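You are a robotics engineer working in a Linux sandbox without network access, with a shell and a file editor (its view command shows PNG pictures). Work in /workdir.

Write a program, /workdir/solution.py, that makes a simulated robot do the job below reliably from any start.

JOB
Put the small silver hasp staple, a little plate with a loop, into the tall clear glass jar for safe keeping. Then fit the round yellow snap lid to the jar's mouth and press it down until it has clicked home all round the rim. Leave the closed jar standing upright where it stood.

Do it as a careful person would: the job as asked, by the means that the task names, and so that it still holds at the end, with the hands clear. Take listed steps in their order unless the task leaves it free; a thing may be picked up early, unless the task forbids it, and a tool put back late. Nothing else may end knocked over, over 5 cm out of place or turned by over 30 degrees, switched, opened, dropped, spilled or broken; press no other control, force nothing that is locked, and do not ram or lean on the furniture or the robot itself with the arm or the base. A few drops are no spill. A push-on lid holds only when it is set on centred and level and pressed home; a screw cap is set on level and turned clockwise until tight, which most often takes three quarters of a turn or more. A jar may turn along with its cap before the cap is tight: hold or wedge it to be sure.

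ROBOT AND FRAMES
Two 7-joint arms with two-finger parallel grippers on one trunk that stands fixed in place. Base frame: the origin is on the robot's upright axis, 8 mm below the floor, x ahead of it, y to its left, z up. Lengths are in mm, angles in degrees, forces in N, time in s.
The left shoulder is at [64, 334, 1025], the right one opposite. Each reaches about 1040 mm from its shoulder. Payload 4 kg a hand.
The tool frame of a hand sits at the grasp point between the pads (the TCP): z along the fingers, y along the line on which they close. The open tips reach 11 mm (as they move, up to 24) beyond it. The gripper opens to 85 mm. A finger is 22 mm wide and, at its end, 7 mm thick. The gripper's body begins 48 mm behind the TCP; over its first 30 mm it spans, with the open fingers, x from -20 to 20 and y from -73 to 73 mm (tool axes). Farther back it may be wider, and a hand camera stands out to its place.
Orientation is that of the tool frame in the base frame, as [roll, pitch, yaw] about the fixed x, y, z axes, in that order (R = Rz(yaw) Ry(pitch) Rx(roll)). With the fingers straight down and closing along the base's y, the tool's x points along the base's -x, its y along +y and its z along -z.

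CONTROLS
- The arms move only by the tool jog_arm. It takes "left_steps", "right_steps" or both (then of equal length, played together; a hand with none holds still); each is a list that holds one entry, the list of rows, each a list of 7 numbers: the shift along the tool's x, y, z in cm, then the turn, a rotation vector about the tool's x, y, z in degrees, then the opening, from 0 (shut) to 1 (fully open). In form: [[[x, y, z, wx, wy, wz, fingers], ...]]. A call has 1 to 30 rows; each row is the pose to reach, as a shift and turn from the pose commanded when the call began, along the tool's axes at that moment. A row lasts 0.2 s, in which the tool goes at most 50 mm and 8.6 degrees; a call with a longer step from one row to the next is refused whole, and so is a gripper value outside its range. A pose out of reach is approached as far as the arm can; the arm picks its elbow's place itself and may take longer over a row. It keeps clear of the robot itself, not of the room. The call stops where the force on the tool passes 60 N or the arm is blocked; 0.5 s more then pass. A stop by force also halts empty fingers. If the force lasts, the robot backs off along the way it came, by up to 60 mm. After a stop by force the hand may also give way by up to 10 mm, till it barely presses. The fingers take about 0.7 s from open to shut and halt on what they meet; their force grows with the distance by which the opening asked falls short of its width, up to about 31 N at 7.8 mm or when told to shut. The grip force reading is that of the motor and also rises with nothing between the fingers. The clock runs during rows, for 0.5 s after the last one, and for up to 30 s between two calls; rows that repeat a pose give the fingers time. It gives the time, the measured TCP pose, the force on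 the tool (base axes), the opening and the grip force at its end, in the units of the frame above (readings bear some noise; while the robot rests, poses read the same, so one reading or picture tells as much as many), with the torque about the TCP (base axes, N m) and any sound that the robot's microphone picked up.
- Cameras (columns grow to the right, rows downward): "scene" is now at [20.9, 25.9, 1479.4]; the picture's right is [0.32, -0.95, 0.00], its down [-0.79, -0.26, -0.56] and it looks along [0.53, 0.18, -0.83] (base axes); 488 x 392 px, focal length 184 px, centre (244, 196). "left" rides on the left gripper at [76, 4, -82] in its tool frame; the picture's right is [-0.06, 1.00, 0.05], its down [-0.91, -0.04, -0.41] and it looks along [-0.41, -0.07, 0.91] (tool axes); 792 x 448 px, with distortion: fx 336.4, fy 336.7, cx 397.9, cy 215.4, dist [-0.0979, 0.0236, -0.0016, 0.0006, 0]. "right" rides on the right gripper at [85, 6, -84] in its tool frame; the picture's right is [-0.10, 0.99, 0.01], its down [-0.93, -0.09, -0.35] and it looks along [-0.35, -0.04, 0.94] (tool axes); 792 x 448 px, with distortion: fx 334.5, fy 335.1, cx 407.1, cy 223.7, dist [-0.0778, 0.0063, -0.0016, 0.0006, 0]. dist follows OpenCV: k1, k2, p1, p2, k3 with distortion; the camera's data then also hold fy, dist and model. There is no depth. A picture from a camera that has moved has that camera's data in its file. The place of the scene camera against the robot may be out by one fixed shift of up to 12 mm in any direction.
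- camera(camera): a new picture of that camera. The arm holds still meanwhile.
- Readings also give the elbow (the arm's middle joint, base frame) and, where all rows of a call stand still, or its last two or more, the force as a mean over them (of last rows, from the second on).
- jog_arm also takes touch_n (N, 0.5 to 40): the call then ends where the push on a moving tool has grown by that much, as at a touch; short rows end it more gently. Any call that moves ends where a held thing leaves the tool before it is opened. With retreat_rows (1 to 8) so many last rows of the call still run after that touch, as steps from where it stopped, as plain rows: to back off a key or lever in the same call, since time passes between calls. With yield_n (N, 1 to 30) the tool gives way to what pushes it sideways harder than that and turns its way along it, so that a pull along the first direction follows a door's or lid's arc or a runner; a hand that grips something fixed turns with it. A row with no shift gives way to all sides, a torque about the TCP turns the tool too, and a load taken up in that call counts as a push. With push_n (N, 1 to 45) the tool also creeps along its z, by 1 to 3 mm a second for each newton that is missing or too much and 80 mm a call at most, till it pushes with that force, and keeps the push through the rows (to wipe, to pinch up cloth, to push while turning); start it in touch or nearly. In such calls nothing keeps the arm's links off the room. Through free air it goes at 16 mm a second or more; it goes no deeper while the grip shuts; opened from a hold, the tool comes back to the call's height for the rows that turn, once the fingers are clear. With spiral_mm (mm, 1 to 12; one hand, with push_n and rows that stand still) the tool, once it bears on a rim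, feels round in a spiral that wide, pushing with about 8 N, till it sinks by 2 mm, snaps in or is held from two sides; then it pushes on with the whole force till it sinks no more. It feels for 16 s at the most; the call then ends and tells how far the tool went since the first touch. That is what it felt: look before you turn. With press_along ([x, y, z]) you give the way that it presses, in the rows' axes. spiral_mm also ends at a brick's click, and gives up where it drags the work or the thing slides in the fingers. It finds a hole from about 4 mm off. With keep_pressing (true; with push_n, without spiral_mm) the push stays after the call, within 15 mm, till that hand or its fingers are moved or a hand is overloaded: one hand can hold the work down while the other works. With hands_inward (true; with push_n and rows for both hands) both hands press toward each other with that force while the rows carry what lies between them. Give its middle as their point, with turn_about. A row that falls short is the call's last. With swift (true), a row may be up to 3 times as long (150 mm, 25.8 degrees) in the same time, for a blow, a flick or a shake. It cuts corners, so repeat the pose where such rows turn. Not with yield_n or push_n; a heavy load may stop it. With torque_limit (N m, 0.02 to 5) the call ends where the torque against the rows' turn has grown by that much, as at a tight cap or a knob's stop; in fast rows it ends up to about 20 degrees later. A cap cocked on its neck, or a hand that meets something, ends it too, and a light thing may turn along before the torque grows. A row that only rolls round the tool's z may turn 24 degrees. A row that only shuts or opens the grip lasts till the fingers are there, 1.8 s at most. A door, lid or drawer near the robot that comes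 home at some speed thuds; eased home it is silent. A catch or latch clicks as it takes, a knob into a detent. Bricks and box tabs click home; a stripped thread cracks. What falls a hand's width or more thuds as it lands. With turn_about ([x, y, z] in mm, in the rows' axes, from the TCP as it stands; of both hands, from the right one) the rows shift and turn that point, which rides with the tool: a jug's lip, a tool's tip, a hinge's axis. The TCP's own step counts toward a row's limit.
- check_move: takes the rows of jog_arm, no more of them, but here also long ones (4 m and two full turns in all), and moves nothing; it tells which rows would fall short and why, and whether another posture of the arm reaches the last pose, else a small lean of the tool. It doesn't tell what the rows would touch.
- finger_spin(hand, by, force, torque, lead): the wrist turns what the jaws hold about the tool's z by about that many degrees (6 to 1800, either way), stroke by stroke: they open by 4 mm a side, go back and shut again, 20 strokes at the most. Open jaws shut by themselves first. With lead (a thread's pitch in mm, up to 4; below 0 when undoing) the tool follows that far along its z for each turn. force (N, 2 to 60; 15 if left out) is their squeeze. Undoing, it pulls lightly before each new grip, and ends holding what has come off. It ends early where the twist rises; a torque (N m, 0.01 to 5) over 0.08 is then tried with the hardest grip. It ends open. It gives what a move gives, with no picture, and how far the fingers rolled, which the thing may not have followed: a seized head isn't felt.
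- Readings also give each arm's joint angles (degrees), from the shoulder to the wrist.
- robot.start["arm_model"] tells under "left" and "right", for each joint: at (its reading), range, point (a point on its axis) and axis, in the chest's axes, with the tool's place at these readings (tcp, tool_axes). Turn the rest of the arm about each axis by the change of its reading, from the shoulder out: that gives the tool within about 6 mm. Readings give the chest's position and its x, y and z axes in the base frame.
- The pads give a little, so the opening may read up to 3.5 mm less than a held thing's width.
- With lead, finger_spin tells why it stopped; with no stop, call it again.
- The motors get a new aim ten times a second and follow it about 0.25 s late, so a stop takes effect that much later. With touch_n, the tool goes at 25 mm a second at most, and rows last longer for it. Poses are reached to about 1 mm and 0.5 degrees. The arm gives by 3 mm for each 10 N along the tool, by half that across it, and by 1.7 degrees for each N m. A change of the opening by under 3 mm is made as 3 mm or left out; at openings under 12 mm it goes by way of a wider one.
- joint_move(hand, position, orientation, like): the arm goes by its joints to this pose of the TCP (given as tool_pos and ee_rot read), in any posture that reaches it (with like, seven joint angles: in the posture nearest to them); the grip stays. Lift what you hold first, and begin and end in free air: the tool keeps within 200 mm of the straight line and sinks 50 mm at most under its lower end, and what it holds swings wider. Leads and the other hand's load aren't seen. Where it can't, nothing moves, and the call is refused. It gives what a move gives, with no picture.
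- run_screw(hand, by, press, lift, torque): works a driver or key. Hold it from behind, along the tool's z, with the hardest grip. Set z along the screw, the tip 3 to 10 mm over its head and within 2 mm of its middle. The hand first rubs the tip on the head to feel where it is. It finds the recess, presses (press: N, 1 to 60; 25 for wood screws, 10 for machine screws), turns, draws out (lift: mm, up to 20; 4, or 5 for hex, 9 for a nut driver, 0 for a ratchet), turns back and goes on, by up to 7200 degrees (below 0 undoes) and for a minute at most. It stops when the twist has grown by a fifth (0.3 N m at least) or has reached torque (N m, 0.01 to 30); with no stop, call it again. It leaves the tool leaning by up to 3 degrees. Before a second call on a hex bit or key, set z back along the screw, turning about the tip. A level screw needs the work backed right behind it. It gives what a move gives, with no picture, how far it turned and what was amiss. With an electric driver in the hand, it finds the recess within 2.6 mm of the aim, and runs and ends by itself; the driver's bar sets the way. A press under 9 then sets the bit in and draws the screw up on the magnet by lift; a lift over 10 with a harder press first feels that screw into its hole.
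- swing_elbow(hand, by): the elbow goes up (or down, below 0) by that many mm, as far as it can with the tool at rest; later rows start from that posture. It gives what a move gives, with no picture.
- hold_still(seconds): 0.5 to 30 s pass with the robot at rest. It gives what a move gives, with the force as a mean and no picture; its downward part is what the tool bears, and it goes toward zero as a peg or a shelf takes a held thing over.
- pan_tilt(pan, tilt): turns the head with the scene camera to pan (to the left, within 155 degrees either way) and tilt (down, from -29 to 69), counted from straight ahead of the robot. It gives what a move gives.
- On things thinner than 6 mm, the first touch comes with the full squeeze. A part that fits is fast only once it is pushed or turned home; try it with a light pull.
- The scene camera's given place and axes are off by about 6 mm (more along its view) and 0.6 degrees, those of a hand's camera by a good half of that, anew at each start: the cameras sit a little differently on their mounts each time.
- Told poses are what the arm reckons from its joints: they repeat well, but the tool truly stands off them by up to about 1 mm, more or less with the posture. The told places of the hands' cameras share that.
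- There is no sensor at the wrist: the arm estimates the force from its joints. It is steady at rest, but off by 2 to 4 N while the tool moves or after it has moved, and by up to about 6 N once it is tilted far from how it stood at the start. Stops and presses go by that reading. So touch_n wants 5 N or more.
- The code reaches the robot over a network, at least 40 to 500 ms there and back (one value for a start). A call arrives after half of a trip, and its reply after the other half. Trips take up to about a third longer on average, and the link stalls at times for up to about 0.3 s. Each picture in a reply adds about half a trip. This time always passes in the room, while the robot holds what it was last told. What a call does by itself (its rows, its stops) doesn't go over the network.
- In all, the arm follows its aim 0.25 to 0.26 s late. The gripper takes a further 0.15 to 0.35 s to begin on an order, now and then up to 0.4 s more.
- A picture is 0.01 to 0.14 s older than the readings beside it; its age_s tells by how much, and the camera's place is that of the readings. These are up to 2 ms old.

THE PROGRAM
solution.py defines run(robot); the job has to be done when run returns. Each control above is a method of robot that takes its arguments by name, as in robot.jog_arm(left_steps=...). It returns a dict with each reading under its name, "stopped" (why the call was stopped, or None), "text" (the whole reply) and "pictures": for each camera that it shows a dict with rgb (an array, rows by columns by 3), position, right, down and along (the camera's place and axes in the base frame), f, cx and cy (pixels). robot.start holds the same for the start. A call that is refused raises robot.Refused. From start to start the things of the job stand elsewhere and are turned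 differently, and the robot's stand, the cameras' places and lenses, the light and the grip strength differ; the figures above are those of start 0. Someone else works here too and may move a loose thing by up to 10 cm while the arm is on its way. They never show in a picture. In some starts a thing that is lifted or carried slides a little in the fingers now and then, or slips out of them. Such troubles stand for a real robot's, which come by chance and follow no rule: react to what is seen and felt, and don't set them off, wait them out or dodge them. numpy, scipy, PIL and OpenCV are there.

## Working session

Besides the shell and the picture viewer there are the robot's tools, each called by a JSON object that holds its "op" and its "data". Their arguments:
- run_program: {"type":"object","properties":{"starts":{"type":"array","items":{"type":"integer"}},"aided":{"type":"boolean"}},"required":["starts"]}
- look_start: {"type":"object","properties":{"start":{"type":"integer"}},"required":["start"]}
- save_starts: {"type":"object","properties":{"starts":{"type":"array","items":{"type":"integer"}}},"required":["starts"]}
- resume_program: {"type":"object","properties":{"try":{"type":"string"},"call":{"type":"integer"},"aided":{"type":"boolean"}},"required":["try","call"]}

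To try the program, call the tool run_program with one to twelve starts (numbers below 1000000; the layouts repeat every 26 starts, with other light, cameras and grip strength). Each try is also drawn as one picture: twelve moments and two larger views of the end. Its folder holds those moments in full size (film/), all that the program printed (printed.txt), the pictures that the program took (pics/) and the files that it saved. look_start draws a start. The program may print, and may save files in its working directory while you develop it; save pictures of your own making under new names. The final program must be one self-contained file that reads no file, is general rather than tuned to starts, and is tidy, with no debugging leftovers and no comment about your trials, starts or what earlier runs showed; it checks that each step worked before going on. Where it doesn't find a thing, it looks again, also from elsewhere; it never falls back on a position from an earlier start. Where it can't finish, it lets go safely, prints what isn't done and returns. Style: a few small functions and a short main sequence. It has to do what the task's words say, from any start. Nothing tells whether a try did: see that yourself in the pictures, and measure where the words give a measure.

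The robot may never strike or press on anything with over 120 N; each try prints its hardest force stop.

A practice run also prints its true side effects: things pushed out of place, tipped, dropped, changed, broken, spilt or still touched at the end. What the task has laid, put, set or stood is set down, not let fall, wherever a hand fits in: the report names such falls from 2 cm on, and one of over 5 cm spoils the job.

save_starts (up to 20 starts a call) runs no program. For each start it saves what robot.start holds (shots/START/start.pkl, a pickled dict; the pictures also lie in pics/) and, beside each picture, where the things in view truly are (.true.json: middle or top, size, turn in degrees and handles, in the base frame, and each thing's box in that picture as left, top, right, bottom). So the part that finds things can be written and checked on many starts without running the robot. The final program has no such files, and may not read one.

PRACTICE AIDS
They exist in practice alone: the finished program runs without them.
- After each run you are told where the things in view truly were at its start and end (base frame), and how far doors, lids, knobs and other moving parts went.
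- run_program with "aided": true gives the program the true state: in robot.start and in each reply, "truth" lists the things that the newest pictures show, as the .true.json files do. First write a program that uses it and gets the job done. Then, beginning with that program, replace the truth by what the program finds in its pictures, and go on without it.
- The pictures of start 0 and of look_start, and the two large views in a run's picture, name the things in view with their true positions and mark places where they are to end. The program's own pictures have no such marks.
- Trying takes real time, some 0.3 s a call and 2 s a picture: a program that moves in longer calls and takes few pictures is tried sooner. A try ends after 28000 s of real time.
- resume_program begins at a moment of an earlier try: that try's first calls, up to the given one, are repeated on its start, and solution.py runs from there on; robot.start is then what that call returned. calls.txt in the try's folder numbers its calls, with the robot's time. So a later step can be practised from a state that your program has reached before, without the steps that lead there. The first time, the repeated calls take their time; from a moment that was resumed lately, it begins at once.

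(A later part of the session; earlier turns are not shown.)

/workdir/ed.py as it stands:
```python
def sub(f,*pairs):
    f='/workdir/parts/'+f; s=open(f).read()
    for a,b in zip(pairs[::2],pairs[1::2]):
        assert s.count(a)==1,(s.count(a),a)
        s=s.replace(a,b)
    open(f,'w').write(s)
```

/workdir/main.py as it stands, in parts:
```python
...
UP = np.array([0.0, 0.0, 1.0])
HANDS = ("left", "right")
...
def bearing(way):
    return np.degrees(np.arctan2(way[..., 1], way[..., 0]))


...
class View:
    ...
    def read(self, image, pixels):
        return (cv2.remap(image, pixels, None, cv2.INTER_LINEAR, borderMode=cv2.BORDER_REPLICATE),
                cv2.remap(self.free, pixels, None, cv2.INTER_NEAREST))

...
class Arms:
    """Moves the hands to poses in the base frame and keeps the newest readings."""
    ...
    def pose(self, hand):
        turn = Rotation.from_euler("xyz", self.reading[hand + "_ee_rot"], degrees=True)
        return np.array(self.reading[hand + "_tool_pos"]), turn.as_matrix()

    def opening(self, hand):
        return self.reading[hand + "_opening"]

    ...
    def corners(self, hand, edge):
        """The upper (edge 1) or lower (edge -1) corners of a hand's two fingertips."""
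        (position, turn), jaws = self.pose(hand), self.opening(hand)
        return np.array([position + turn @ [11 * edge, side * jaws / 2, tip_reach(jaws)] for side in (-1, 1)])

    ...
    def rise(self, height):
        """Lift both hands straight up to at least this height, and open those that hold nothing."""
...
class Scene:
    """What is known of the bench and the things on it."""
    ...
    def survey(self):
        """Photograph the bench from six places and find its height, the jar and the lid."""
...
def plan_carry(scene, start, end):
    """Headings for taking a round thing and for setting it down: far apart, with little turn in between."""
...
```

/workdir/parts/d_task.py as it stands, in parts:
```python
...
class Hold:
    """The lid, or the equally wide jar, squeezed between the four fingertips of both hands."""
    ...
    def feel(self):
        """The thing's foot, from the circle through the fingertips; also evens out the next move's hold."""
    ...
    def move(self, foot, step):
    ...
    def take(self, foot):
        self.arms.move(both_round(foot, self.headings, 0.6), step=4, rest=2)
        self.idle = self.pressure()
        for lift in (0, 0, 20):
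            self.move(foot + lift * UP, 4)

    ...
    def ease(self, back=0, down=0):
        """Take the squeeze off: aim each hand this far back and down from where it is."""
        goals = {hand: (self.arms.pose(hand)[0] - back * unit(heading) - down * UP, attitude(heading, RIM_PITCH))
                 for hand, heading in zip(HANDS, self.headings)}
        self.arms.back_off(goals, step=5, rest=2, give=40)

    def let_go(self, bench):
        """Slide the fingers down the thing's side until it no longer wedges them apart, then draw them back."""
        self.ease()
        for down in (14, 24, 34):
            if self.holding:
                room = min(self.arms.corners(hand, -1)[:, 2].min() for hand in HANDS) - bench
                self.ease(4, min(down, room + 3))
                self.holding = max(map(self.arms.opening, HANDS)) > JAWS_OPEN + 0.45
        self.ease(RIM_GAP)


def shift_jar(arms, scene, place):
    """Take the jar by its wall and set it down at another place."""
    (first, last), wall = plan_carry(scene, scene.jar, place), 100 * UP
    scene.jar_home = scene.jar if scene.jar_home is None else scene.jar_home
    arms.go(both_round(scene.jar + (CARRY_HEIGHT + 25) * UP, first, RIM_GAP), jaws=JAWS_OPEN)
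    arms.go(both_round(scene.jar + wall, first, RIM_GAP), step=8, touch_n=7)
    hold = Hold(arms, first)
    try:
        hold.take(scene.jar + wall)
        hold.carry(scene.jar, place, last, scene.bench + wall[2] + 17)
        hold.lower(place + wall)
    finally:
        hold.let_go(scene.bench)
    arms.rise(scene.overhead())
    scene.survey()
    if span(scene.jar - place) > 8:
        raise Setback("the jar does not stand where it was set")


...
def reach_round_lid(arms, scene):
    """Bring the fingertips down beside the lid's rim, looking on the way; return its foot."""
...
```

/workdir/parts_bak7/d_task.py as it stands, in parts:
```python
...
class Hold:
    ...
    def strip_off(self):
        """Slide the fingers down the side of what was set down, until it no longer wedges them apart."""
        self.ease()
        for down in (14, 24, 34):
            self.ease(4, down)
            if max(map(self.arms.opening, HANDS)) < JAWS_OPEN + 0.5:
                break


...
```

```bash
cd /workdir; cat parts/c_robot.py; cat e96.py; cat mk.sh
```

```text
# ---------------------------------------------------------------- robot and scene

class Arms:
    """Moves the hands to poses in the base frame and keeps the newest readings."""

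    def __init__(self, robot):
        self.robot, self.reading, self.heard = robot, robot.start, ""
        self.aim = {hand: self.pose(hand) for hand in HANDS}
        self.jaws = dict.fromkeys(HANDS, JAWS_OPEN)

    def pose(self, hand):
        turn = Rotation.from_euler("xyz", self.reading[hand + "_ee_rot"], degrees=True)
        return np.array(self.reading[hand + "_tool_pos"]), turn.as_matrix()

    def opening(self, hand):
        return self.reading[hand + "_opening"]

    def force(self, hand):
        return np.array(self.reading[hand + "_wrist_force"])

    def pinches(self, hand):
        return self.jaws[hand] == 0 and self.opening(hand) > 0.3

    def corners(self, hand, edge):
        """The upper (edge 1) or lower (edge -1) corners of a hand's two fingertips."""
        (position, turn), jaws = self.pose(hand), self.opening(hand)
        return np.array([position + turn @ [11 * edge, side * jaws / 2, tip_reach(jaws)] for side in (-1, 1)])

    def listen(self, reply):
        self.heard += "".join(line for line in reply["text"].splitlines() if line.startswith("heard"))
        return reply

    def picture(self, hand):
        return self.listen(self.robot.camera(camera=hand))["pictures"][hand]

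    def unfold(self, goals):
        """Go to the goals by the joints, into postures with the elbows up and outward."""
        for hand, (position, turn) in goals.items():
            angles = Rotation.from_matrix(turn).as_euler("xyz", degrees=True)
            with suppress(self.robot.Refused):
                self.reading = self.robot.joint_move(hand=hand, position=position.tolist(), orientation=angles.tolist(),
                                                     like=[-25 * SIDE[hand], 45, -45 * SIDE[hand], 80, 0, 60, 0])
                self.aim[hand] = position, turn
        self.move(goals)

    def move(self, goals, jaws=None, step=40, rest=0, give=6, **options):
        """Go straight to the goals; True unless the move was stopped or ended more than `give` off."""
        changes = {}
        for hand, (position, turn) in goals.items():
            start, axes = self.aim[hand]
            self.jaws[hand] = self.jaws[hand] if jaws is None else jaws
            changes[hand] = axes.T @ (position - start), Rotation.from_matrix(axes.T @ turn).as_rotvec(degrees=True)
        rows = min(int((np.linalg.norm(list(changes.values()), axis=2) / [step, 8]).max()) + 1, 30 - rest)
        shares = [min(row / rows, 1) for row in range(1, rows + rest + 1)]
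        for hand, (shift, turn) in changes.items():
            options[hand + "_steps"] = [[[*s * shift / 10, *s * turn, self.jaws[hand] / JAWS_OPEN] for s in shares]]
        self.reading = self.listen(self.robot.jog_arm(**options))
        arrived = [hand for hand in goals
                   if not self.reading["stopped"] and np.linalg.norm(self.pose(hand)[0] - goals[hand][0]) < give]
        self.aim.update({hand: goals[hand] if hand in arrived else self.pose(hand) for hand in goals})
        return len(arrived) == len(goals)

    def go(self, goals, **options):
        """A move that has to arrive."""
        if not self.move(goals, **options):
            raise Setback(self.reading["stopped"] or "a hand fell short of its goal")

    def shifted(self, hands, by):
        return {hand: (self.aim[hand][0] + by, self.aim[hand][1]) for hand in hands}

    def back_off(self, goals, **options):
        """Move out of contact; the robot halts such a move each time a thing leaves a hand."""
        return any(self.move(goals, **options) for _ in range(3))

    def rise(self, height):
        """Lift both hands straight up to at least this height, and open those that hold nothing."""
        self.back_off({hand: (position + max(height - position[2], 0) * UP, turn)
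                       for hand, (position, turn) in self.aim.items()}, step=20)
        empty = [hand for hand in HANDS if self.jaws[hand] < JAWS_OPEN and not self.pinches(hand)]
        if empty:
            self.move(self.shifted(empty, 0), jaws=JAWS_OPEN)


def stance(stands, shift=0):
    return {hand: (np.add(position, shift, dtype=float), attitude(heading, pitch))
            for hand, (position, heading, pitch) in zip(HANDS, stands)}


class Scene:
    """What is known of the bench and the things on it."""

    def __init__(self, arms):
        self.arms, self.mounts = arms, {hand: np.zeros(6) for hand in HANDS}
        self.bench = self.middle = self.jar = self.jar_home = self.lid = None
        self.misses, self.views, self.touches, self.tried, self.doubted = 0, [], [], [], []

    def look(self, hands=HANDS):
        poses = {hand: self.arms.pose(hand) for hand in HANDS}
        jaws = {hand: self.arms.opening(hand) for hand in HANDS}
        return [View(hand, self.arms.picture(hand), poses, jaws, self.mounts[hand]) for hand in hands]

    def missing(self, thing):
        """Note a failed search, so that the next survey is made from elsewhere."""
        self.misses += 1
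        return Setback(f"the {thing} is not seen where it was sought")

    def survey(self):
        """Photograph the bench from six places and find its height, the jar and the lid."""
        shift = LOOKOUT_SHIFTS[self.misses % len(LOOKOUT_SHIFTS)]
        middle, self.views = WORK_MIDDLE + shift, []
        for stands in LOOKOUTS:
            self.arms.unfold(stance(stands, shift))
            self.views += self.look()
        if self.bench is None:
            self.bench = max(np.arange(680.0, 900, 4),
                             key=lambda z: agreement(self.views, grid(middle + z * UP, WORK_HALF, 5)).mean())
        for _ in range(2):
            self.bench = calibrate(self.views, self.mounts, middle + self.bench * UP, 0.05 if self.touches else 30)
        self.middle = middle + self.bench * UP
        self.jar, score = search(self.views, jar_evidence, self.middle, WORK_HALF, 5, (4, 3, 2, 1, 1))
        if score < 0.3:
            raise self.missing("jar")
        on_bench = match_lid(self.views, self.middle, WORK_HALF)
        on_jar = match_lid(self.views, self.seat(), (35, 35, 10))
        self.lid, score = max(on_bench, on_jar, key=lambda match: match[1])
        if score < 0.3:
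            raise self.missing("lid")

    def check_touch(self, height):
        """Take the bench's height from the touches so far; call for a new survey if this one was unexpected."""
        self.touches.append(height)
        expected, self.bench = self.bench, median_low(self.touches)
        if abs(height - expected) > 4:
            raise Setback("the fingers did not meet the bench at the expected height")

    def check_jar(self, views):
        """Call for a new survey if the jar shows better elsewhere, unless one has already confirmed this place."""
        here, about = (search(views, jar_evidence, self.jar, (half, half, 0), step, (3, 2))[1]
                       for half, step in ((4, 2), (110, 5)))
        in_sight = sum(jar_evidence(view, self.jar[None], 3)[1][0] for view in views) > 0.1
        if in_sight and about > 1.5 * here + 0.1 and not count_near(self.jar, self.doubted) and not self.lid_on_jar():
            self.doubted.append(self.jar)
            raise Setback("the jar seems to have moved")

    def staple_in_jar(self, on_bench):
        """Whether the staple shows on the jar's floor, and more clearly than the best match on the bench."""
        return fit_staple(self.views, self.jar + JAR_FLOOR * UP, (34, 34, 0)).score > max(on_bench.score, 0.16)

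    def find_staple(self):
        """Of the small things on the bench, the one most like the staple and least tried in vain."""
        points = grid(self.middle, WORK_HALF, 2)
        spots = small_things(self.views, points) * (span(points - self.lid) > LID_RADIUS + 6)
        peaks = spots == ndimage.maximum_filter(spots, 15)
        found = []
        for k in np.argsort(-spots[peaks])[:12]:
            fit = fit_staple(self.views, points[peaks][k], (10, 10, 0 if self.touches else 3))
            remote = 1 + (span(fit.foot - self.jar) / 800) ** 2
            found.append(fit._replace(score=fit.score * spots[peaks][k] / remote))
        return max(found, key=lambda staple: staple.score / (1 + count_near(staple.foot, self.tried)))

    def front_edge(self):
        """The direction into the bench, and how far along it the bench begins."""
        points = grid(self.middle, WORK_HALF, 4)
        flat = agreement(self.views, points) - 0.4
        edges = product(unit(np.arange(-30, 31, 2)), range(400, 800, 5))
        return max(edges, key=lambda edge: flat[points @ edge[0] > edge[1]].sum())

    def seat(self):
        """Where the lid's foot is when it lies in the jar's mouth."""
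        return self.jar + (JAR_HEIGHT - PLUG_HEIGHT + 1) * UP

    def lid_on_jar(self):
        return span(self.lid - self.jar) < JAR_RADIUS

    def lid_seated(self, play):
        return span(self.lid - self.jar) < 8 and self.lid[2] - self.seat()[2] < play

    def check_lid_seated(self):
        self.lid = spot_lid(self.look(), self.seat())
        if not self.lid_seated(MOUTH_PLAY):
            raise Setback("the lid does not lie in the jar's mouth")

    def overhead(self):
        return (self.bench or 0) + TRAVEL_HEIGHT + 15


# ---------------------------------------------------------------- planning

def plan_reach(spots, jaws, obstacles, yaw, margin):
    """The hand and attitude that best get down to these spots, if possible with the jaws along a yaw."""
    options = []
    for hand, heading, pitch, lean in product(HANDS, range(-120, 121, 5), range(35, 86, 10), (0, -15, 15)):
        turn = attitude(heading, pitch, lean)
        poses = [pose_with(PINCH_POINT, spot + 14 * UP, turn) for spot in spots]
        if all(can_reach(hand, (position + (TRAVEL_HEIGHT - 14) * UP, turn)) for position, _ in poses):
            room = min(clearance(pose, jaws, *obstacle) for pose in poses for obstacle in obstacles)
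            skew, way = abs((heading - yaw) % 180 - 90), spots[0] - SHOULDER[hand]
            strain = 0.03 * abs(heading - bearing(way)) + 0.03 * span(way) + ((pitch - 62) / 11) ** 2 + 0.4 * abs(lean)
            if room > margin:
                options.append((min(room, 25) - 0.15 * skew - strain, hand, turn))
    if not options:
        raise Setback("no hand can get there")
    return max(options, key=lambda option: option[0])[1:]


def plan_pinch(staple, jar, lid, margin=0):
    return plan_reach([staple.foot], PINCH_JAWS, [(jar, JAR_HEIGHT), (lid, LID_HEIGHT)], staple.yaw, margin)


def rim_grips(foot, jar):
    """Pairs of headings from which the left and the right hand can hold the lid at this foot."""
    lifted, on_jar = np.r_[foot[:2], jar[2] + CARRY_HEIGHT], span(foot - jar) < JAR_RADIUS
    free = [[heading for heading in range(-114, 115, 3) if can_reach(hand, rim_pose(lifted, heading))
             and (on_jar or clearance(rim_pose(foot, heading), JAWS_OPEN, jar, JAR_HEIGHT) > 12)] for hand in HANDS]
    return [np.array(pair) for pair in product(*free) if 138 <= pair[1] - pair[0] <= 168]


def widest(grips):
    return max(map(np.ptp, grips), default=0)


def plan_carry(scene, start, end):
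    """Headings for taking a round thing and for setting it down: far apart, with little turn in between."""
    ends = rim_grips(start, scene.jar), rim_grips(end, end)
    width = min(map(widest, ends))
    if not width:
        raise Setback("the hands can't reach round it")
    pairs = product(*([grip for grip in grips if np.ptp(grip) == width] for grips in ends))
    return min(pairs, key=lambda pair: abs(pair[0][0] - pair[1][0]) + 0.5 * abs(pair[1].mean()))


def free_places(scene, foot, others):
    """Places on the bench, the nearest first, to which a round thing can go without meeting the others."""
    inward, edge = scene.front_edge()
    for distance, heading in product(range(30, 211, 15), range(0, 360, 15)):
        place = foot + distance * unit(heading)
        passings = [span(np.linspace(foot, place, 20) - other) for other in others]
        if (place @ inward > min(edge + 60, foot @ inward - 1)
                and all(passing.min() >= min(passing[0], 2.4 * JAR_RADIUS) for passing in passings)):
            yield place


def plan_slide(scene):
    """Start, end, hand and attitude of a fingertip's push that takes the lid to where both hands get round it."""
    for place in free_places(scene, scene.lid, [scene.jar]):
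        if widest(rim_grips(place, scene.jar)) >= 162:
            way = unit(bearing(place - scene.lid))
            path = np.linspace(scene.lid - (LID_RADIUS + 26) * way, place - LID_RADIUS * way, 3)
            with suppress(Setback):
                return path[0], path[-1], *plan_reach(path, 0, [(scene.jar, JAR_HEIGHT)], bearing(way), margin=10)
    raise Setback("the lid can't be pushed to a better place")


def plan_room(scene, staple):
    """The nearest place for the jar that lets a hand get at the staple."""
    for place in free_places(scene, scene.jar, [scene.lid, staple.foot]):
        with suppress(Setback):
            plan_carry(scene, scene.jar, place)
            plan_pinch(staple, place, scene.lid, margin=10)
            return place
    raise Setback("the jar can't be set out of the way")




def run(robot):
    arms = Arms(robot)
    scene = Scene(arms)
    scene.survey()
    place = next(p for p in free_places(scene, scene.jar, [scene.lid]) if span(p - scene.jar) > 55)
    print("shift", scene.jar, place)
    shift_jar(arms, scene, place)
    print("now", scene.jar)
    print(persist(return_jar, arms, scene), scene.jar)
    foot = reach_round_lid(arms, scene)
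    scene.jar = scene.jar + [12, -25, 0]
    try:
        set_lid_on(arms, scene, foot)
    except Setback as s:
        print("forced error:", s)
    arms.rise(scene.overhead())
    print(persist(close_jar, arms, scene))
cat parts/[a-d]_*.py > main.py
cat main.py "$@" > solution.py
python3 -c "import main"
```

```bash
cd /workdir; grep -n "set_lid_on\|heard\|let_go" runs/089_start52029/log.txt | cut -c1-200 | tail -40; cat runs/089_start52029/printed.txt | head -20
```

```text
308:   plan_carry set_lid_on (array([-60,  96]), array([-60,  96]))
309:301.8 take/set_lid_on {'step': 4, 'rest': 2} True  
312:303.4 move/take/set_lid_on {'step': 4, 'rest': 2, 'give': 40} True  
316:304.6 move/take/set_lid_on {'step': 4, 'rest': 2, 'give': 40} True  
320:306.7 move/take/set_lid_on {'step': 4, 'rest': 2, 'give': 40} True  
324:309.9 move/carry/set_lid_on {'step': 15, 'rest': 2, 'give': 40} True  
328:312.2 move/carry/set_lid_on {'step': 15, 'rest': 2, 'give': 40} True  
332:314.6 move/carry/set_lid_on {'step': 15, 'rest': 2, 'give': 40} True  
1196:555.9 move/carry/set_lid_on {'step': 15, 'rest': 2, 'give': 40} True  
1200:558.2 move/carry/set_lid_on {'step': 15, 'rest': 2, 'give': 40} True  
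1204:560.6 move/carry/set_lid_on {'step': 15, 'rest': 2, 'give': 40} True  
1208:566.1 move/set_lid_on {'step': 8, 'rest': 2, 'give': 40} True  
shift [705.   -83.75 788.66] [765.   -83.75 788.66]
now [766.25 -82.19 789.49]
True [706.25 -80.94 789.01]
forced error: the lid does not go into the jar's mouth
close_jar: the lid is not seen where it was sought
close_jar: the lid is not seen where it was sought
close_jar: the lid is not seen where it was sought
close_jar: the lid is not seen where it was sought
close_jar: the lid is not seen where it was sought
close_jar: the lid is not seen where it was sought
close_jar: the lid is not seen where it was sought
close_jar: the lid is not seen where it was sought
close_jar: the lid is not seen where it was sought
close_jar: the lid is not seen where it was sought
close_jar: the lid is not seen where it was sought
close_jar: the lid is not seen where it was sought
False
```

View /workdir/runs/089_start52029/film.png

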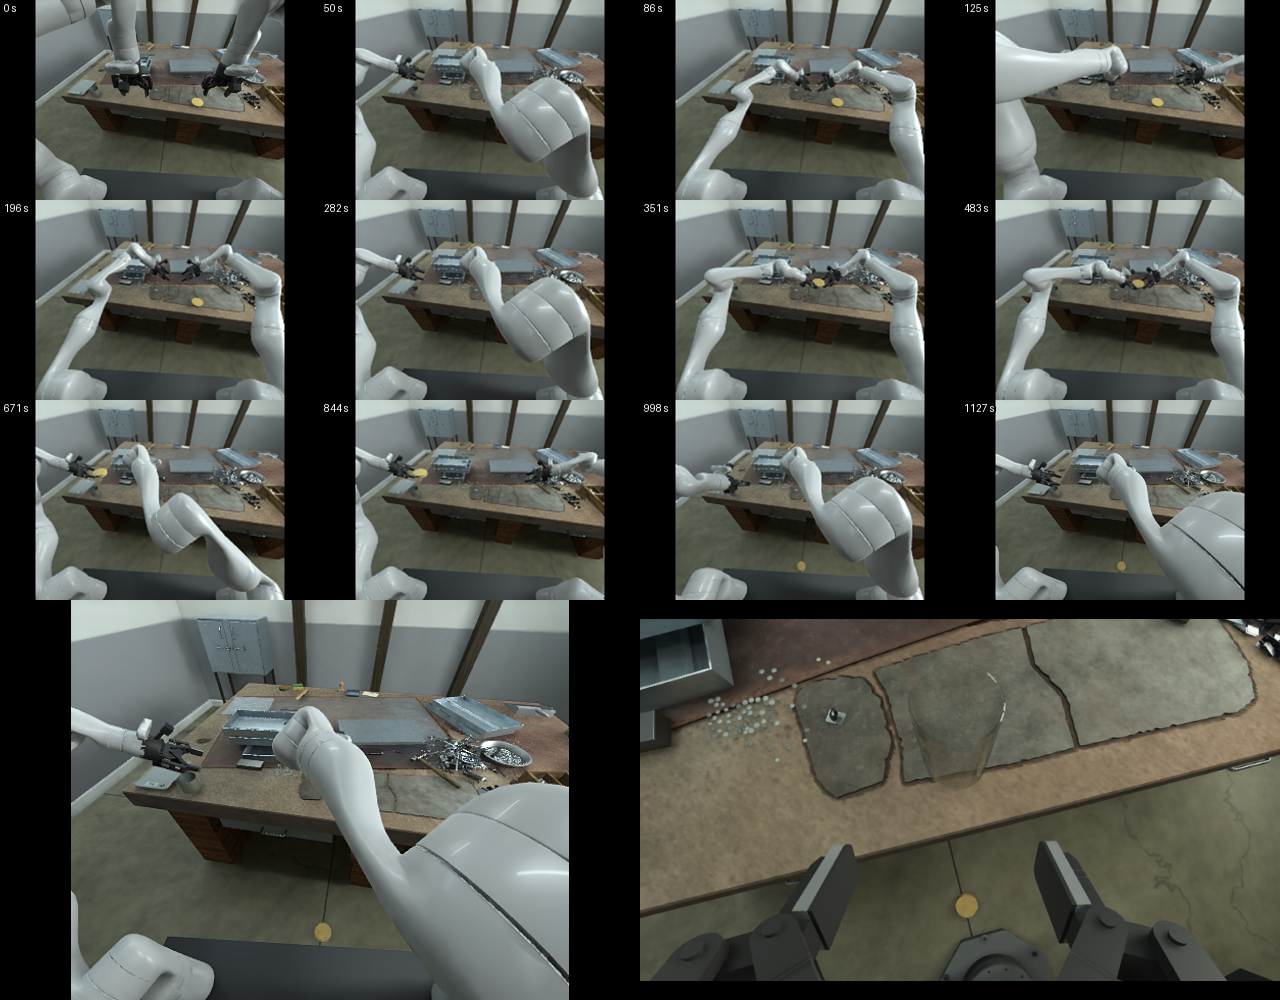

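```bash
cd /workdir; sed -n 1180,1260p runs/089_start52029/log.txt | cut -c1-200; echo ------; grep -n "move/set_lid_on" runs/089_start52052/log.txt
```

```text
      r [ 720.9 -146.9  970.7] err [  7.  -13.9   0.6] hd 96 F [7.6, -12.2, -2.8] op 86.4 [-17  69 -52  36  -2  83  88]
   felt [ 717.84 -110.03  953.4 ] R 48.5 squeeze 15.2 pressure 14.4 idle 0.2 trim 1.1
553.1 move/lower/try_mouth {'step': 4, 'rest': 2, 'give': 40} True  
      l [698.6 -77.6 970.8] err [0.1 8.  0.1] hd -60 F [-5.1, 13.4, 0.7] op 86.4 [-10  70 -84  76  75  39  -8]
      r [ 720.5 -146.5  970.6] err [  6.7 -13.7   2. ] hd 96 F [7.2, -12.3, -1.2] op 86.4 [-17  69 -52  36  -2  83  88]
   felt [ 717.46 -109.55  953.38] R 48.5 squeeze 15.2 pressure 14.0 idle 0.2 trim 1.0
554.2 move/lower/try_mouth {'step': 4, 'rest': 2, 'give': 40} True  
      l [698.8 -77.8 970.7] err [0.1 7.9 1.6] hd -60 F [-6.6, 15.0, 3.0] op 86.7 [-10  70 -84  76  75  39  -8]
      r [ 720.6 -146.7  970.5] err [  6.6 -13.7   3.3] hd 96 F [7.1, -12.5, 0.9] op 86.4 [-17  69 -52  36  -2  83  88]
   felt [ 717.55 -109.64  953.35] R 48.6 squeeze 15.2 pressure 15.0 idle 0.2 trim 0.9
      TRUTH glass storage jar [705.0, -82.0, 870.0] 0 174.0
      TRUTH lid [718.0, -110.0, 964.0] 0 -95.0
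   pic 68 left
   pic 69 right
   search lid_evidence match_lid/spot_lid/try_mouth [ 717.24 -109.95  953.66] 0.76
   felt [ 717.55 -109.64  953.35] R 48.6 squeeze 15.2 pressure 15.0 idle 0.2 trim 0.8
555.9 move/carry/set_lid_on {'step': 15, 'rest': 2, 'give': 40} True  
      l [701.7 -80.3 983.5] err [-0.1  8.4 -1.9] hd -60 F [-6.5, 13.2, -2.0] op 86.7 [-10  70 -84  74  74  41  -6]
      r [ 723.4 -149.4  983.5] err [  6.3 -13.5  -0.4] hd 96 F [7.5, -13.2, -4.1] op 86.4 [-16  69 -52  34  -2  85  87]
   felt [ 720.42 -112.17  966.21] R 48.6 squeeze 15.2 pressure 14.6 idle 0.2 trim 0.8
558.2 move/carry/set_lid_on {'step': 15, 'rest': 2, 'give': 40} True  
      l [ 683.8 -170.9  983.8] err [-0.6  7.5 -1.6] hd -60 F [-7.7, 16.0, -1.7] op 86.7 [  2  69 -81  68  77  41 -13]
      r [ 705.5 -239.8  984. ] err [  5.7 -14.2   0.1] hd 96 F [8.8, -13.7, -4.0] op 86.4 [-25  68 -52  36  -2  90  92]
   felt [ 702.51 -202.78  966.58] R 48.6 squeeze 13.7 pressure 16.5 idle 0.2 trim 0.8
560.6 move/carry/set_lid_on {'step': 15, 'rest': 2, 'give': 40} True  
      l [ 665.4 -260.3  984.2] err [-1.2  6.4 -1.3] hd -60 F [-7.8, 15.7, -1.2] op 86.7 [ 15  70 -78  58  79  42 -16]
      r [ 687.1 -329.   984.6] err [  4.2 -12.3   0.8] hd 96 F [7.3, -12.4, -3.3] op 86.4 [-31  69 -52  32  -2  97  97]
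   felt [ 684.08 -292.05  967.09] R 48.5 squeeze 12.7 pressure 15.5 idle 0.2 trim 0.9
566.1 move/set_lid_on {'step': 8, 'rest': 2, 'give': 40} True  
      l [ 665.6 -260.2  806.6] err [-0.7  5.6 -1.3] hd -60 F [-6.8, 11.9, 2.4] op 86.7 [ 15  81 -65  64  95  25 -32]
      r [ 687.7 -329.   807.1] err [  4.6 -11.4   1.1] hd 96 F [5.7, -10.8, -4.1] op 86.4 [-33  81 -50  41   3  83 107]
   felt [ 684.5  -292.05  789.56] R 48.6 squeeze 12.7 pressure 12.6 idle 0.2 trim 1.0
567.7 back_off/ease {'step': 5, 'rest': 2, 'give': 40} True  
      l [ 665.5 -259.8  806.7] err [-0.1  0.4  0.1] hd -60 F [-2.0, 0.1, 0.3] op 86.4 [ 14  82 -66  64  97  26 -33]
      r [ 688.1 -329.4  807.4] err [ 0.4 -0.4  0.3] hd 96 F [0.7, 1.1, -4.3] op 86.1 [-32  82 -50  39   3  85 108]
569.1 back_off/ease {'step': 5, 'rest': 2, 'give': 40} True  
      l [ 664.9 -257.3  806.4] err [ 1.4 -1.   5.1] hd -60 F [0.3, -2.2, 3.4] op 86.4 [ 14  81 -66  65  98  25 -34]
      r [ 687.9 -333.1  803.3] err [-0.6  0.3  1.3] hd 96 F [-1.9, 2.8, 0.9] op 85.2 [-32  83 -50  37   3  86 108]
570.2 back_off/ease {'step': 5, 'rest': 2, 'give': 40} True  
      l [ 664.2 -253.1  806.4] err [1.3 0.7 1.8] hd -60 F [1.4, -2.6, 1.1] op 86.4 [ 13  81 -66  66  98  25 -34]
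      r [ 688.8 -336.7  803.1] err [0.5 0.4 1.6] hd 96 F [0.0, 3.4, 0.9] op 85.2 [-32  83 -50  36   3  87 108]
571.4 back_off/ease {'step': 5, 'rest': 2, 'give': 40} True  
      l [ 662.9 -249.9  806.4] err [ 0.7 -0.3  1.6] hd -60 F [0.9, -2.6, 1.2] op 86.4 [ 13  81 -65  67  98  25 -35]
      r [ 689.2 -340.3  803.2] err [-0.   0.4  1.7] hd 96 F [-0.9, 2.8, 0.6] op 85.2 [-32  83 -50  35   3  88 109]
572.8 back_off/ease {'step': 5, 'rest': 2, 'give': 40} True  
      l [ 658.4 -240.7  806.5] err [0.5 0.5 0.1] hd -60 F [1.1, -1.4, -0.8] op 86.4 [ 12  80 -65  69 100  25 -38]
      r [ 690.7 -350.8  804.1] err [ 0.5 -0.6  0.9] hd 96 F [-1.7, 1.0, -1.8] op 85.2 [-32  84 -50  32   3  90 109]
575.7 back_off/rise {'step': 20} True  
      l [ 657.7 -241.7 1029.1] err [-0.2 -0.5  0.1] hd -60 F [1.0, 1.0, -2.0] op 86.4 [ 12  66 -80  59  76  45 -15]
      r [ 689.9 -349.6 1028.9] err [-0.3  0.6 -0.1] hd 96 F [-0.7, 1.0, -3.1] op 85.2 [-25  72 -52  10  -2 114  96]
591.0 unfold/survey {} True  
      l [ 520.1  309.7 1089.5] err [ 0.1 -0.3 -0.5] hd -5 F [0.9, 0.1, -2.4] op 86.4 [-20  -7 -17 128 -48  10  51]
      r [ 519.9 -229.5 1089.6] err [-0.1  0.5 -0.4] hd 10 F [1.1, -0.1, -0.5] op 85.2 [ 28  -6  12 127  37   9 -39]
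      TRUTH glass storage jar [705.0, -82.0, 869.0] 0 174.0
      TRUTH lid [557.0, 307.0, 1084.0] 1 -41.0
   pic 70 left
   pic 71 right
606.7 unfold/survey {} True  
      l [ 610.   110.2 1069.9] err [ 0.   0.2 -0.1] hd 20 F [0.6, 1.2, -0.8] op 86.4 [ 52  23  18  88  36  50 -75]
      r [ 679.9 -370.1 1049.9] err [-0.1 -0.1 -0.1] hd 70 F [-0.9, 0.1, -3.2] op 85.2 [-48  54 -47  61 -23  73  93]
   pic 72 left
   pic 73 right
624.0 unfold/survey {} True  
      l [ 680.   449.5 1049.6] err [ 0.  -0.5 -0.4] hd -70 F [0.1, -0.7, -1.9] op 86.4 [ -52   83 -116   47   48   91   62]
      r [ 610.1  -20.  1069.7] err [ 0.1  0.  -0.3] hd -20 F [1.8, 1.9, 0.7] op 85.2 [ 76  39  55  76   3  54 -57]
   pic 74 left
   pic 75 right
   calibrate survey 789.1583578595033
   calibrate survey 789.2384446603165
   search jar_evidence survey [706.25 -81.56 789.24] 0.66
   search lid_evidence match_lid/survey [ 603.12 -376.88  789.24] 0.16
   search lid_evidence match_lid/survey [ 695.31 -118.44  956.3 ] 0.09
627.3 back_off/rise {'step': 20} True  
      l [ 679.9  449.5 1049.6] err [-0.1 -0.5 -0.4] hd -70 F [0.1, -0.6, -2.0] op 86.4 [ -52   83 -116   47   48   91   62]
      r [ 610.1  -20.  1069.7] err [ 0.1  0.  -0.3] hd -20 F [1.6, 2.1, 0.7] op 85.2 [ 76  39  55  76   3  54 -57]
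637.8 unfold/survey {} True  
      l [ 540.2  379.9 1089.9] err [ 0.2 -0.1 -0.1] hd -5 F [1.1, 1.4, -1.1] op 86.4 [ -97   24 -102  123   62   16  -42]
      r [ 540.2 -160.3 1090.2] err [ 0.2 -0.3  0.2] hd 10 F [2.6, 1.9, -0.6] op 85.2 [ 44   0  17 121  60  16 -71]
      TRUTH lid [577.0, 376.0, 1084.0] 1 -41.0
   pic 76 left
      TRUTH lid [577.0, 377.0, 1084.0] 1 -41.0
------
1201:576.1 move/set_lid_on {'step': 8, 'rest': 2, 'give': 40} True  
```

```bash
cd /workdir; cat parts/a_geometry.py; cat parts/z_dev.py; cat lh.sh
```

```text
"""Put the hasp staple into the glass jar, then fit the snap lid and press it home.

The lid is wider than a gripper opens, so both hands carry it between their open fingertips.
Lengths are in mm and angles in degrees. A hand's pose is (position, rotation matrix) in the base
frame; a thing's foot is the middle of its underside.
"""
from collections import namedtuple
from contextlib import suppress
from functools import lru_cache, partial
from itertools import count, product
from statistics import median_low

import cv2
import numpy as np
from scipy import ndimage
from scipy.optimize import least_squares
from scipy.spatial.transform import Rotation

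UP = np.array([0.0, 0.0, 1.0])
HANDS = ("left", "right")
SIDE = {"left": 1, "right": -1}
SHOULDER = {hand: np.array([64.0, 334.0 * SIDE[hand], 1025.0]) for hand in HANDS}
UPPER_ARM, FOREARM, HAND_LENGTH, JAWS_OPEN = 421, 314, 310, 85
ARM_REACH, WRIST_BEND = 718, 104

JAR_RADIUS, JAR_HEIGHT, JAR_FLOOR = 50.0, 164.0, 5.0
LID_RADIUS, LID_HEIGHT, PLUG_HEIGHT = 49.5, 25.0, 9.5
# How far above its seat the lid may seem when it lies level in the mouth, and before it rides wholly on the rim.
SEAT_PLAY, MOUTH_PLAY = 2.3, 7.0
# Spin and tilt of the staple as it lies flat, or on its loop and a short or a long edge of its plate.
STAPLE_LIES = ((0, 0), (90, 126), (0, 97))

PINCH_POINT, PINCH_JAWS = np.array([0.0, 0.0, 16.0]), 50
RIM_PITCH, RIM_HEIGHT, RIM_GAP, RIM_FORCE = 40, 19, 10, 14
PRESS_PITCH, PRESS_JAWS, PRESS_OFFSET, PRESS_FORCES = 40, 44, 27, (36, 62)
TRAVEL_HEIGHT, CARRY_HEIGHT = 225, 178

WORK_MIDDLE, WORK_HALF = np.array([720.0, 0.0, 0.0]), (270, 560, 0)
# Position, heading and pitch of the left and the right hand while they photograph the bench, or wait.
LOOKOUTS = ((((520, 310, 1090), -5, 38), ((520, -230, 1090), 10, 38)),
            (((610, 110, 1070), 20, 48), ((680, -370, 1050), 70, 32)),
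            (((680, 450, 1050), -70, 32), ((610, -20, 1070), -20, 48)))
LOOKOUT_SHIFTS = ((0, 0, 0), (20, 70, 0), (20, -90, 0), (-60, 0, 0))
ASIDE = (((670, 470, 1060), -65, 30), ((670, -450, 1060), 65, 30))
BRIGHT, BLUE = np.float32([1, 1, 1]) / 3, np.float32([-0.6, -0.4, 1])

Staple = namedtuple("Staple", "score foot yaw lie")


class Setback(Exception):
    """A step's check has failed."""


# ---------------------------------------------------------------- geometry

def unit(heading):
    angle = np.radians(heading)
    return np.stack([np.cos(angle), np.sin(angle), 0 * angle], -1)


def bearing(way):
    return np.degrees(np.arctan2(way[..., 1], way[..., 0]))


def span(way):
    return np.hypot(way[..., 0], way[..., 1])


def count_near(spot, others):
    return sum(span(spot - other) < 15 for other in others)


def grid(middle, half, step):
    axes = [np.arange(-(h // s), h // s + 1) * s for h, s in np.broadcast(half, step)]
    return (middle + np.stack(np.meshgrid(*axes, indexing="ij"), -1)).squeeze()


def attitude(heading, pitch, lean=0):
    """Fingers along the heading and pitched down, camera on top, the whole hand leaning sideways."""
    return Rotation.from_euler("yxz", [pitch, lean, heading], degrees=True).as_matrix()[:, ::-1] * [1, -1, 1]


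def tip_reach(jaws):
    """How far the fingertips stand beyond the TCP."""
    return np.sqrt(57.5 ** 2 - (jaws / 2 - 5.5) ** 2) - 33


def pose_with(tool_point, place, turn):
    return place - turn @ tool_point, turn


def rim_pose(foot, heading, gap=0):
    """Both open fingertips' upper corners on a circle round the lid, at the height of its rim."""
    place = foot + RIM_HEIGHT * UP - np.sqrt((LID_RADIUS + gap) ** 2 - JAWS_OPEN ** 2 / 4) * unit(heading)
    return pose_with([11, 0, tip_reach(JAWS_OPEN)], place, attitude(heading, RIM_PITCH))


def can_reach(hand, pose):
    """Whether the pose leaves the arm some length, and the wrist some bend, to spare."""
    arm = pose[0] - HAND_LENGTH * pose[1][:, 2] - SHOULDER[hand]
    length = np.linalg.norm(arm)
    cosines = arm @ pose[1][:, 2] / length, (length ** 2 + FOREARM ** 2 - UPPER_ARM ** 2) / (2 * length * FOREARM)
    hand_angle, forearm_angle = np.degrees(np.arccos(np.clip(cosines, -1, 1)))
    return length < ARM_REACH and hand_angle - forearm_angle < WRIST_BEND


def hand_balls(pose, jaws):
    """Middles and radii of balls that cover the fingers, knuckles, camera and wrist."""
    half, tip = jaws / 2, tip_reach(jaws)
    one_side = [(0, half + 3, tip - 9, 12), (0, half + 8, tip - 30, 15), (0, half / 2 + 30, tip - 55, 18),
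                (0, half / 4 + 44, -65, 20), (88, 0, -95, 26), (58, 30, -155, 22), (-35, 0, -82, 24),
                *((0, 0, z, 47) for z in range(-115, -HAND_LENGTH, -38))]
    balls = np.array([(x, y * side, z, r) for x, y, z, r in one_side for side in (-1, 1)])
    return pose[0] + balls[:, :3] @ pose[1].T, balls[:, 3]


def clearance(pose, jaws, foot, height):
    """Distance from a hand to the wall of the jar, or to the rim of the lid."""
    middles, radii = hand_balls(pose, jaws)
    above = np.maximum(middles[:, 2] - foot[2] - height, 0)
    return (np.hypot(span(middles - foot) - JAR_RADIUS + 2, above) - radii - 2).min()




# ======== dev logging
import pickle as _pk, inspect as _in
np.set_printoptions(precision=2, suppress=True, linewidth=220)
_LOG=open('log.txt','w'); _PICS=[]; _T={}
def _log(*a): print(*a,file=_LOG,flush=True)
def _who(): return '/'.join(f.function for f in _in.stack()[2:5] if not f.function.startswith(('_','<','go','persist','run')))
def _truth(rep):
    for t in rep.get('truth') or []:
        if t['name'] in ('lid','glass storage jar','hasp staple'):
            v=(t['centre'],t['tilt'],t['yaw'])
            if _T.get(t['name'])!=v: _T[t['name']]=v; _log('      TRUTH',t['name'],*v)
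_move=Arms.move
def _m(self,goals,*a,**kw):
    ok=_move(self,goals,*a,**kw); r=self.reading
    _log(r['clock'],_who(),a or kw,ok,r['stopped'] or '',[l for l in r['text'].splitlines() if l.startswith('heard')] or '')
    for h in goals: _log('     ',h[0],self.pose(h)[0],'err',(self.pose(h)[0]-goals[h][0]).round(1),'hd',round(bearing(goals[h][1][:,2])),'F',r[h+'_wrist_force'],'op',r[h+'_opening'],np.round(r[h+'_joint angles']).astype(int))
    return ok
Arms.move=_m
def _look(self,hands=HANDS):
    poses={h:self.arms.pose(h) for h in HANDS}; jaws={h:self.arms.opening(h) for h in HANDS}; out=[]
    for h in hands:
        rep=self.arms.listen(self.arms.robot.camera(camera=h)); _truth(rep); v=View(h,rep['pictures'][h],poses,jaws,self.mounts[h]); out.append(v)
        p=dict(rep['pictures'][h]); p['rgb']=cv2.imencode('.png',p['rgb'])[1]
        _PICS.append(dict(hand=h,picture=p,poses=poses,jaws=jaws,mount=v.mount,nudge=v.nudge,who=_who(),truth=dict(_T),bench=self.bench,jar=self.jar)); _log('   pic',len(_PICS)-1,h)
    return out
Scene.look=_look
def _wrap(name,fmt=lambda r:r):
    f=globals()[name]
    def _g(*a,**k):
        r=f(*a,**k); _log('  ',name,_who(),fmt(r)); return r
    globals()[name]=_g
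for _n in ('calibrate','fit_staple','plan_carry','plan_room'): _wrap(_n)
_wrap('plan_slide',lambda r:r[:3])
_wrap('plan_reach',lambda r:(r[0],round(bearing(r[1][:,2])),r[1][2]))
_fs=Scene.find_staple
def _fs2(self):
    r=_fs(self); _log('   FOUND',round(r.score,3),r.foot,r.yaw,r.lie); return r
Scene.find_staple=_fs2
_rf=refit_staple
def refit_staple(views,*a):
    r=_rf(views,*a)
    if len(views)==1: _log('   NEAR',round(r.score,3),r.foot,r.yaw,r.lie,'product',round(r.score*a[0].score,3))
    return r
_search=search
def search(views,ev,*a):
    r=_search(views,ev,*a)
    if hasattr(ev,'__name__'): _log('   search',ev.__name__,_who(),r[0],round(r[1],2))
    return r
_cj=Scene.check_jar
def _c(self,views):
    _cj(self,views)
Scene.check_jar=_c
_ct=Scene.check_touch
def _t(self,h):
    _log('   touch',round(h,1),'bench',round(self.bench,1)); _ct(self,h)
Scene.check_touch=_t
_feel=Hold.feel
def _f(self):
    r=_feel(self); _log('   felt',r,'R',round(span(np.vstack([self.arms.corners(h,1) for h in HANDS])-r).mean(),1),'squeeze',round(self.squeeze,1),'pressure',round(self.pressure()-self.idle,1),'idle',round(self.idle,1),'trim',round(self.trim,1)); return r
Hold.feel=_f
_run=run
def run(robot):
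    try: _run(robot)
    finally: _pk.dump(_PICS,open('views.pkl','wb'))
# compact lid log
grep -v '   pic\|fit_staple\|calibrate' runs/$1/log.txt | sed 's/np.float[0-9]*//g; s/; the commanded pose.*//; s/ \[[ 0-9-]*\]$//; s/{.step.: \([0-9]*\).*give.: 40}/s\1/; s/  */ /g; s/ hd -*[0-9]*//' | awk "/${2:-plan_carry}/{f=1} f" | awk '/unfold/{s=2;next} s>0{s--;next} {print}' | awk '/^[0-9]/{printf "\n%s",$0;next} /^ [lr] /{sub(/^ [lr] \[[^]]*\]/,"|");printf " %s",$0;next} /felt/{printf "%s",$0;next} {printf "\n%s",$0}' | head -${3:-60} | cut -c1-260
```

```bash
cd /workdir; grep -n " 56[0-9]\.\| 57[0-3]\." runs/089_start52029/calls.txt | cut -c1-150; sed -n 1201,1222p runs/089_start52052/log.txt | cut -c1-160; grep -n " 57[5-9]\." runs/089_start52052/calls.txt | cut -c1-100; cat e91.py
```

```text
364:364 560.6 s jog_arm
365:365 566.1 s jog_arm
366:366 567.7 s jog_arm
367:367 569.1 s jog_arm
368:368 570.2 s jog_arm
369:369 571.4 s jog_arm
370:370 572.8 s jog_arm
576.1 move/set_lid_on {'step': 8, 'rest': 2, 'give': 40} True  
      l [ 718.1 -119.   804.8] err [ 5.4 10.4 -0.7] hd -93 F [-1.2, 12.8, 0.4] op 86.8 [   5   96 -101   34   59   65   64]
      r [ 706.3 -191.2  805.2] err [  1.8 -10.   -0.1] hd 75 F [-2.1, -12.8, -0.7] op 86.4 [-32  74 -54  73   2  40  86]
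   felt [ 716.39 -155.47  787.71] R 48.5 squeeze 15.5 pressure 12.2 idle 0.5 trim 0.2
577.7 back_off/ease {'step': 5, 'rest': 2, 'give': 40} True  
      l [ 718.1 -118.   804.5] err [ 0.   1.  -0.3] hd -93 F [-3.0, 2.6, -0.4] op 86.4 [   5   96 -101   33   58   65   65]
      r [ 706.1 -191.6  805.5] err [-0.2 -0.4  0.3] hd 75 F [-1.2, -3.3, -0.5] op 86.0 [-32  74 -54  72   2  41  87]
579.0 back_off/ease {'step': 5, 'rest': 2, 'give': 40} True  
      l [ 717.  -115.7  802.7] err [-1.3 -1.7  2.8] hd -93 F [-1.7, -2.3, 2.9] op 85.2 [   4   96 -101   34   58   65   66]
      r [ 704.9 -192.8  803.9] err [-0.2  2.7  3. ] hd 75 F [0.6, -0.8, 4.2] op 85.2 [-33  75 -54  72   2  41  88]
580.4 back_off/ease {'step': 5, 'rest': 2, 'give': 40} True  
      l [ 717.3 -105.6  802.7] err [-0.2  0.1  0. ] hd -93 F [-1.9, -1.1, 0.9] op 85.2 [   3   96 -100   35   58   65   65]
      r [ 701.  -202.1  804. ] err [-1.3  0.4  0.1] hd 75 F [-1.1, -1.3, 0.4] op 85.2 [-34  74 -54  73   2  41  88]
583.4 back_off/rise {'step': 20} True  
      l [ 717.3 -104.8 1026.8] err [-0.2  0.9 -0.9] hd -93 F [-2.3, 0.6, -1.4] op 85.2 [  11   76 -103   16   54   83   61]
      r [ 701.5 -202.3 1028.3] err [-0.8  0.2  0.6] hd 75 F [-0.4, -2.3, 0.5] op 85.2 [-33  56 -58  64  -4  61  75]
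596.7 unfold/survey {} True  
      l [ 519.8  310.2 1090.1] err [-0.2  0.2  0.1] hd -5 F [-1.4, 0.4, -1.0] op 85.2 [-22  -7 -18 128 -51  11  54]
      r [ 520.1 -230.3 1090.2] err [ 0.1 -0.3  0.2] hd 10 F [-0.5, 0.5, -1.2] op 85.2 [ 27  -6  12 127  34   9 -36]
   pic 70 left
      TRUTH lid [715.0, -156.0, 800.0] 0 -83.0
   pic 71 right
371:371 576.1 s jog_arm
372:372 577.7 s jog_arm
373:373 579.0 s jog_arm


def run(robot):
    def say(tag, r):
        print(tag, [(x["name"], x["centre"], x["tilt"]) for x in r.get("truth") or [] if x["name"] in ("lid", "glass storage jar")])
    print([l for l in robot.start["text"].splitlines() if l.startswith(("clock", "heard", "stopped")) or any(k in l for k in ("tool_pos", "force", "opening", "moment", "ee_rot"))])
    for c in ("left", "right", "scene"):
        say(c, robot.camera(camera=c))
```

```bash
cd /workdir; cp -r parts parts_bak12; python3 - <<'E'
from ed import sub
sub('d_task.py','''    def let_go(self, bench):''','''    def let_go(self):''',
'''                room = min(self.arms.corners(hand, -1)[:, 2].min() for hand in HANDS) - bench
                self.ease(4, min(down, room + 3))
''','''                self.ease(4, down)
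''')
s=open('parts/d_task.py').read().replace('hold.let_go(scene.bench)','hold.let_go()'); open('parts/d_task.py','w').write(s)
E
cat > e97.py <<'E'


def run(robot):
    arms = Arms(robot)
    scene = Scene(arms)
    headings = np.array([round(bearing(arms.pose(h)[1][:, 2]) / 3) * 3 for h in HANDS])
    hold = Hold(arms, headings)
    foot = hold.feel()
    hold.let_go()
    print("first", headings, foot, [arms.opening(h) for h in HANDS])
    arms.rise(foot[2] + 240)
    scene.survey()
    for k in range(5):
        foot = reach_round_lid(arms, scene)
        hold = Hold(arms, plan_carry(scene, scene.lid, scene.jar)[0])
        hold.take(foot)
        for j in range(3):
            hold.squeeze = 20
            hold.move(foot + (30 + 10 * j) * UP, 8)
        hold.move(foot + (0, -1, 1, -2, 0)[k] * UP, 8)
        hold.let_go()
        print(k, foot, [arms.opening(h) for h in HANDS])
        scene.lid = foot
        if hold.holding:
            break
E
sh mk.sh parts/z_dev.py e97.py
```

```text
(no output)
```

{"op": "resume_program", "data": {"try": "089_start52029", "call": 366, "aided": true}}

```text
start 52029: the program ran to its end; ended at 670 s after 40 calls; force stops 0; side effects: none; picture: runs/090_start52029/film.png
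truly, at the start (base frame, mm): hasp staple middle [848.0, 78.0, 798.0], turned -124.0 degrees; glass storage jar middle [704.0, -85.0, 869.0], turned 176.0 degrees
truly, at the end (base frame, mm): glass storage jar middle [705.0, -82.0, 869.0], turned 174.0 degrees; lid middle [683.0, -288.0, 800.0], turned -95.0 degrees; ball-pein hammer middle [943.0, -555.0, 800.0], turned 32.0 degrees; hole punch middle [1080.0, -246.0, 796.0], turned -9.0 degrees; sheet offcut middle [808.0, -729.0, 793.0], turned -105.0 degrees; rivet snap middle [906.0, -719.0, 802.0], turned 142.0 degrees
truly, parts that move: kitchen scale tare button slides from 0 (shut) to 2 (open) mm: -0 at the start, -0 to -0 on the way, -0 at the end; left drawer slides from 0 (shut) to 330 (open) mm: 0 at the start, 0 to 0 on the way, 0 at the end; hinge leaf turns from 0 (shut) to -180 (open) degrees: 0 at the start, 0 to 0 on the way, 0 at the end; hinge leaf turns from 0 (shut) to -180 (open) degrees: -87.1 at the start, -87.1 to -87.1 on the way, -87.1 at the end; hinge leaf turns from 0 (shut) to -180 (open) degrees: 0 at the start, 0 to 0 on the way, 0 at the end; hinge leaf turns from 0 (shut) to -180 (open) degrees: -19.1 at the start, -19.1 to -19.1 on the way, -19.1 at the end; hinge leaf turns from 0 (shut) to -180 (open) degrees: 0 at the start, 0 to 0 on the way, 0 at the end
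first [-60  96] [ 684.27 -291.95  789.65] [85.2, 85.2]
0 [ 680.62 -285.    789.47] [85.2, 85.2]
```

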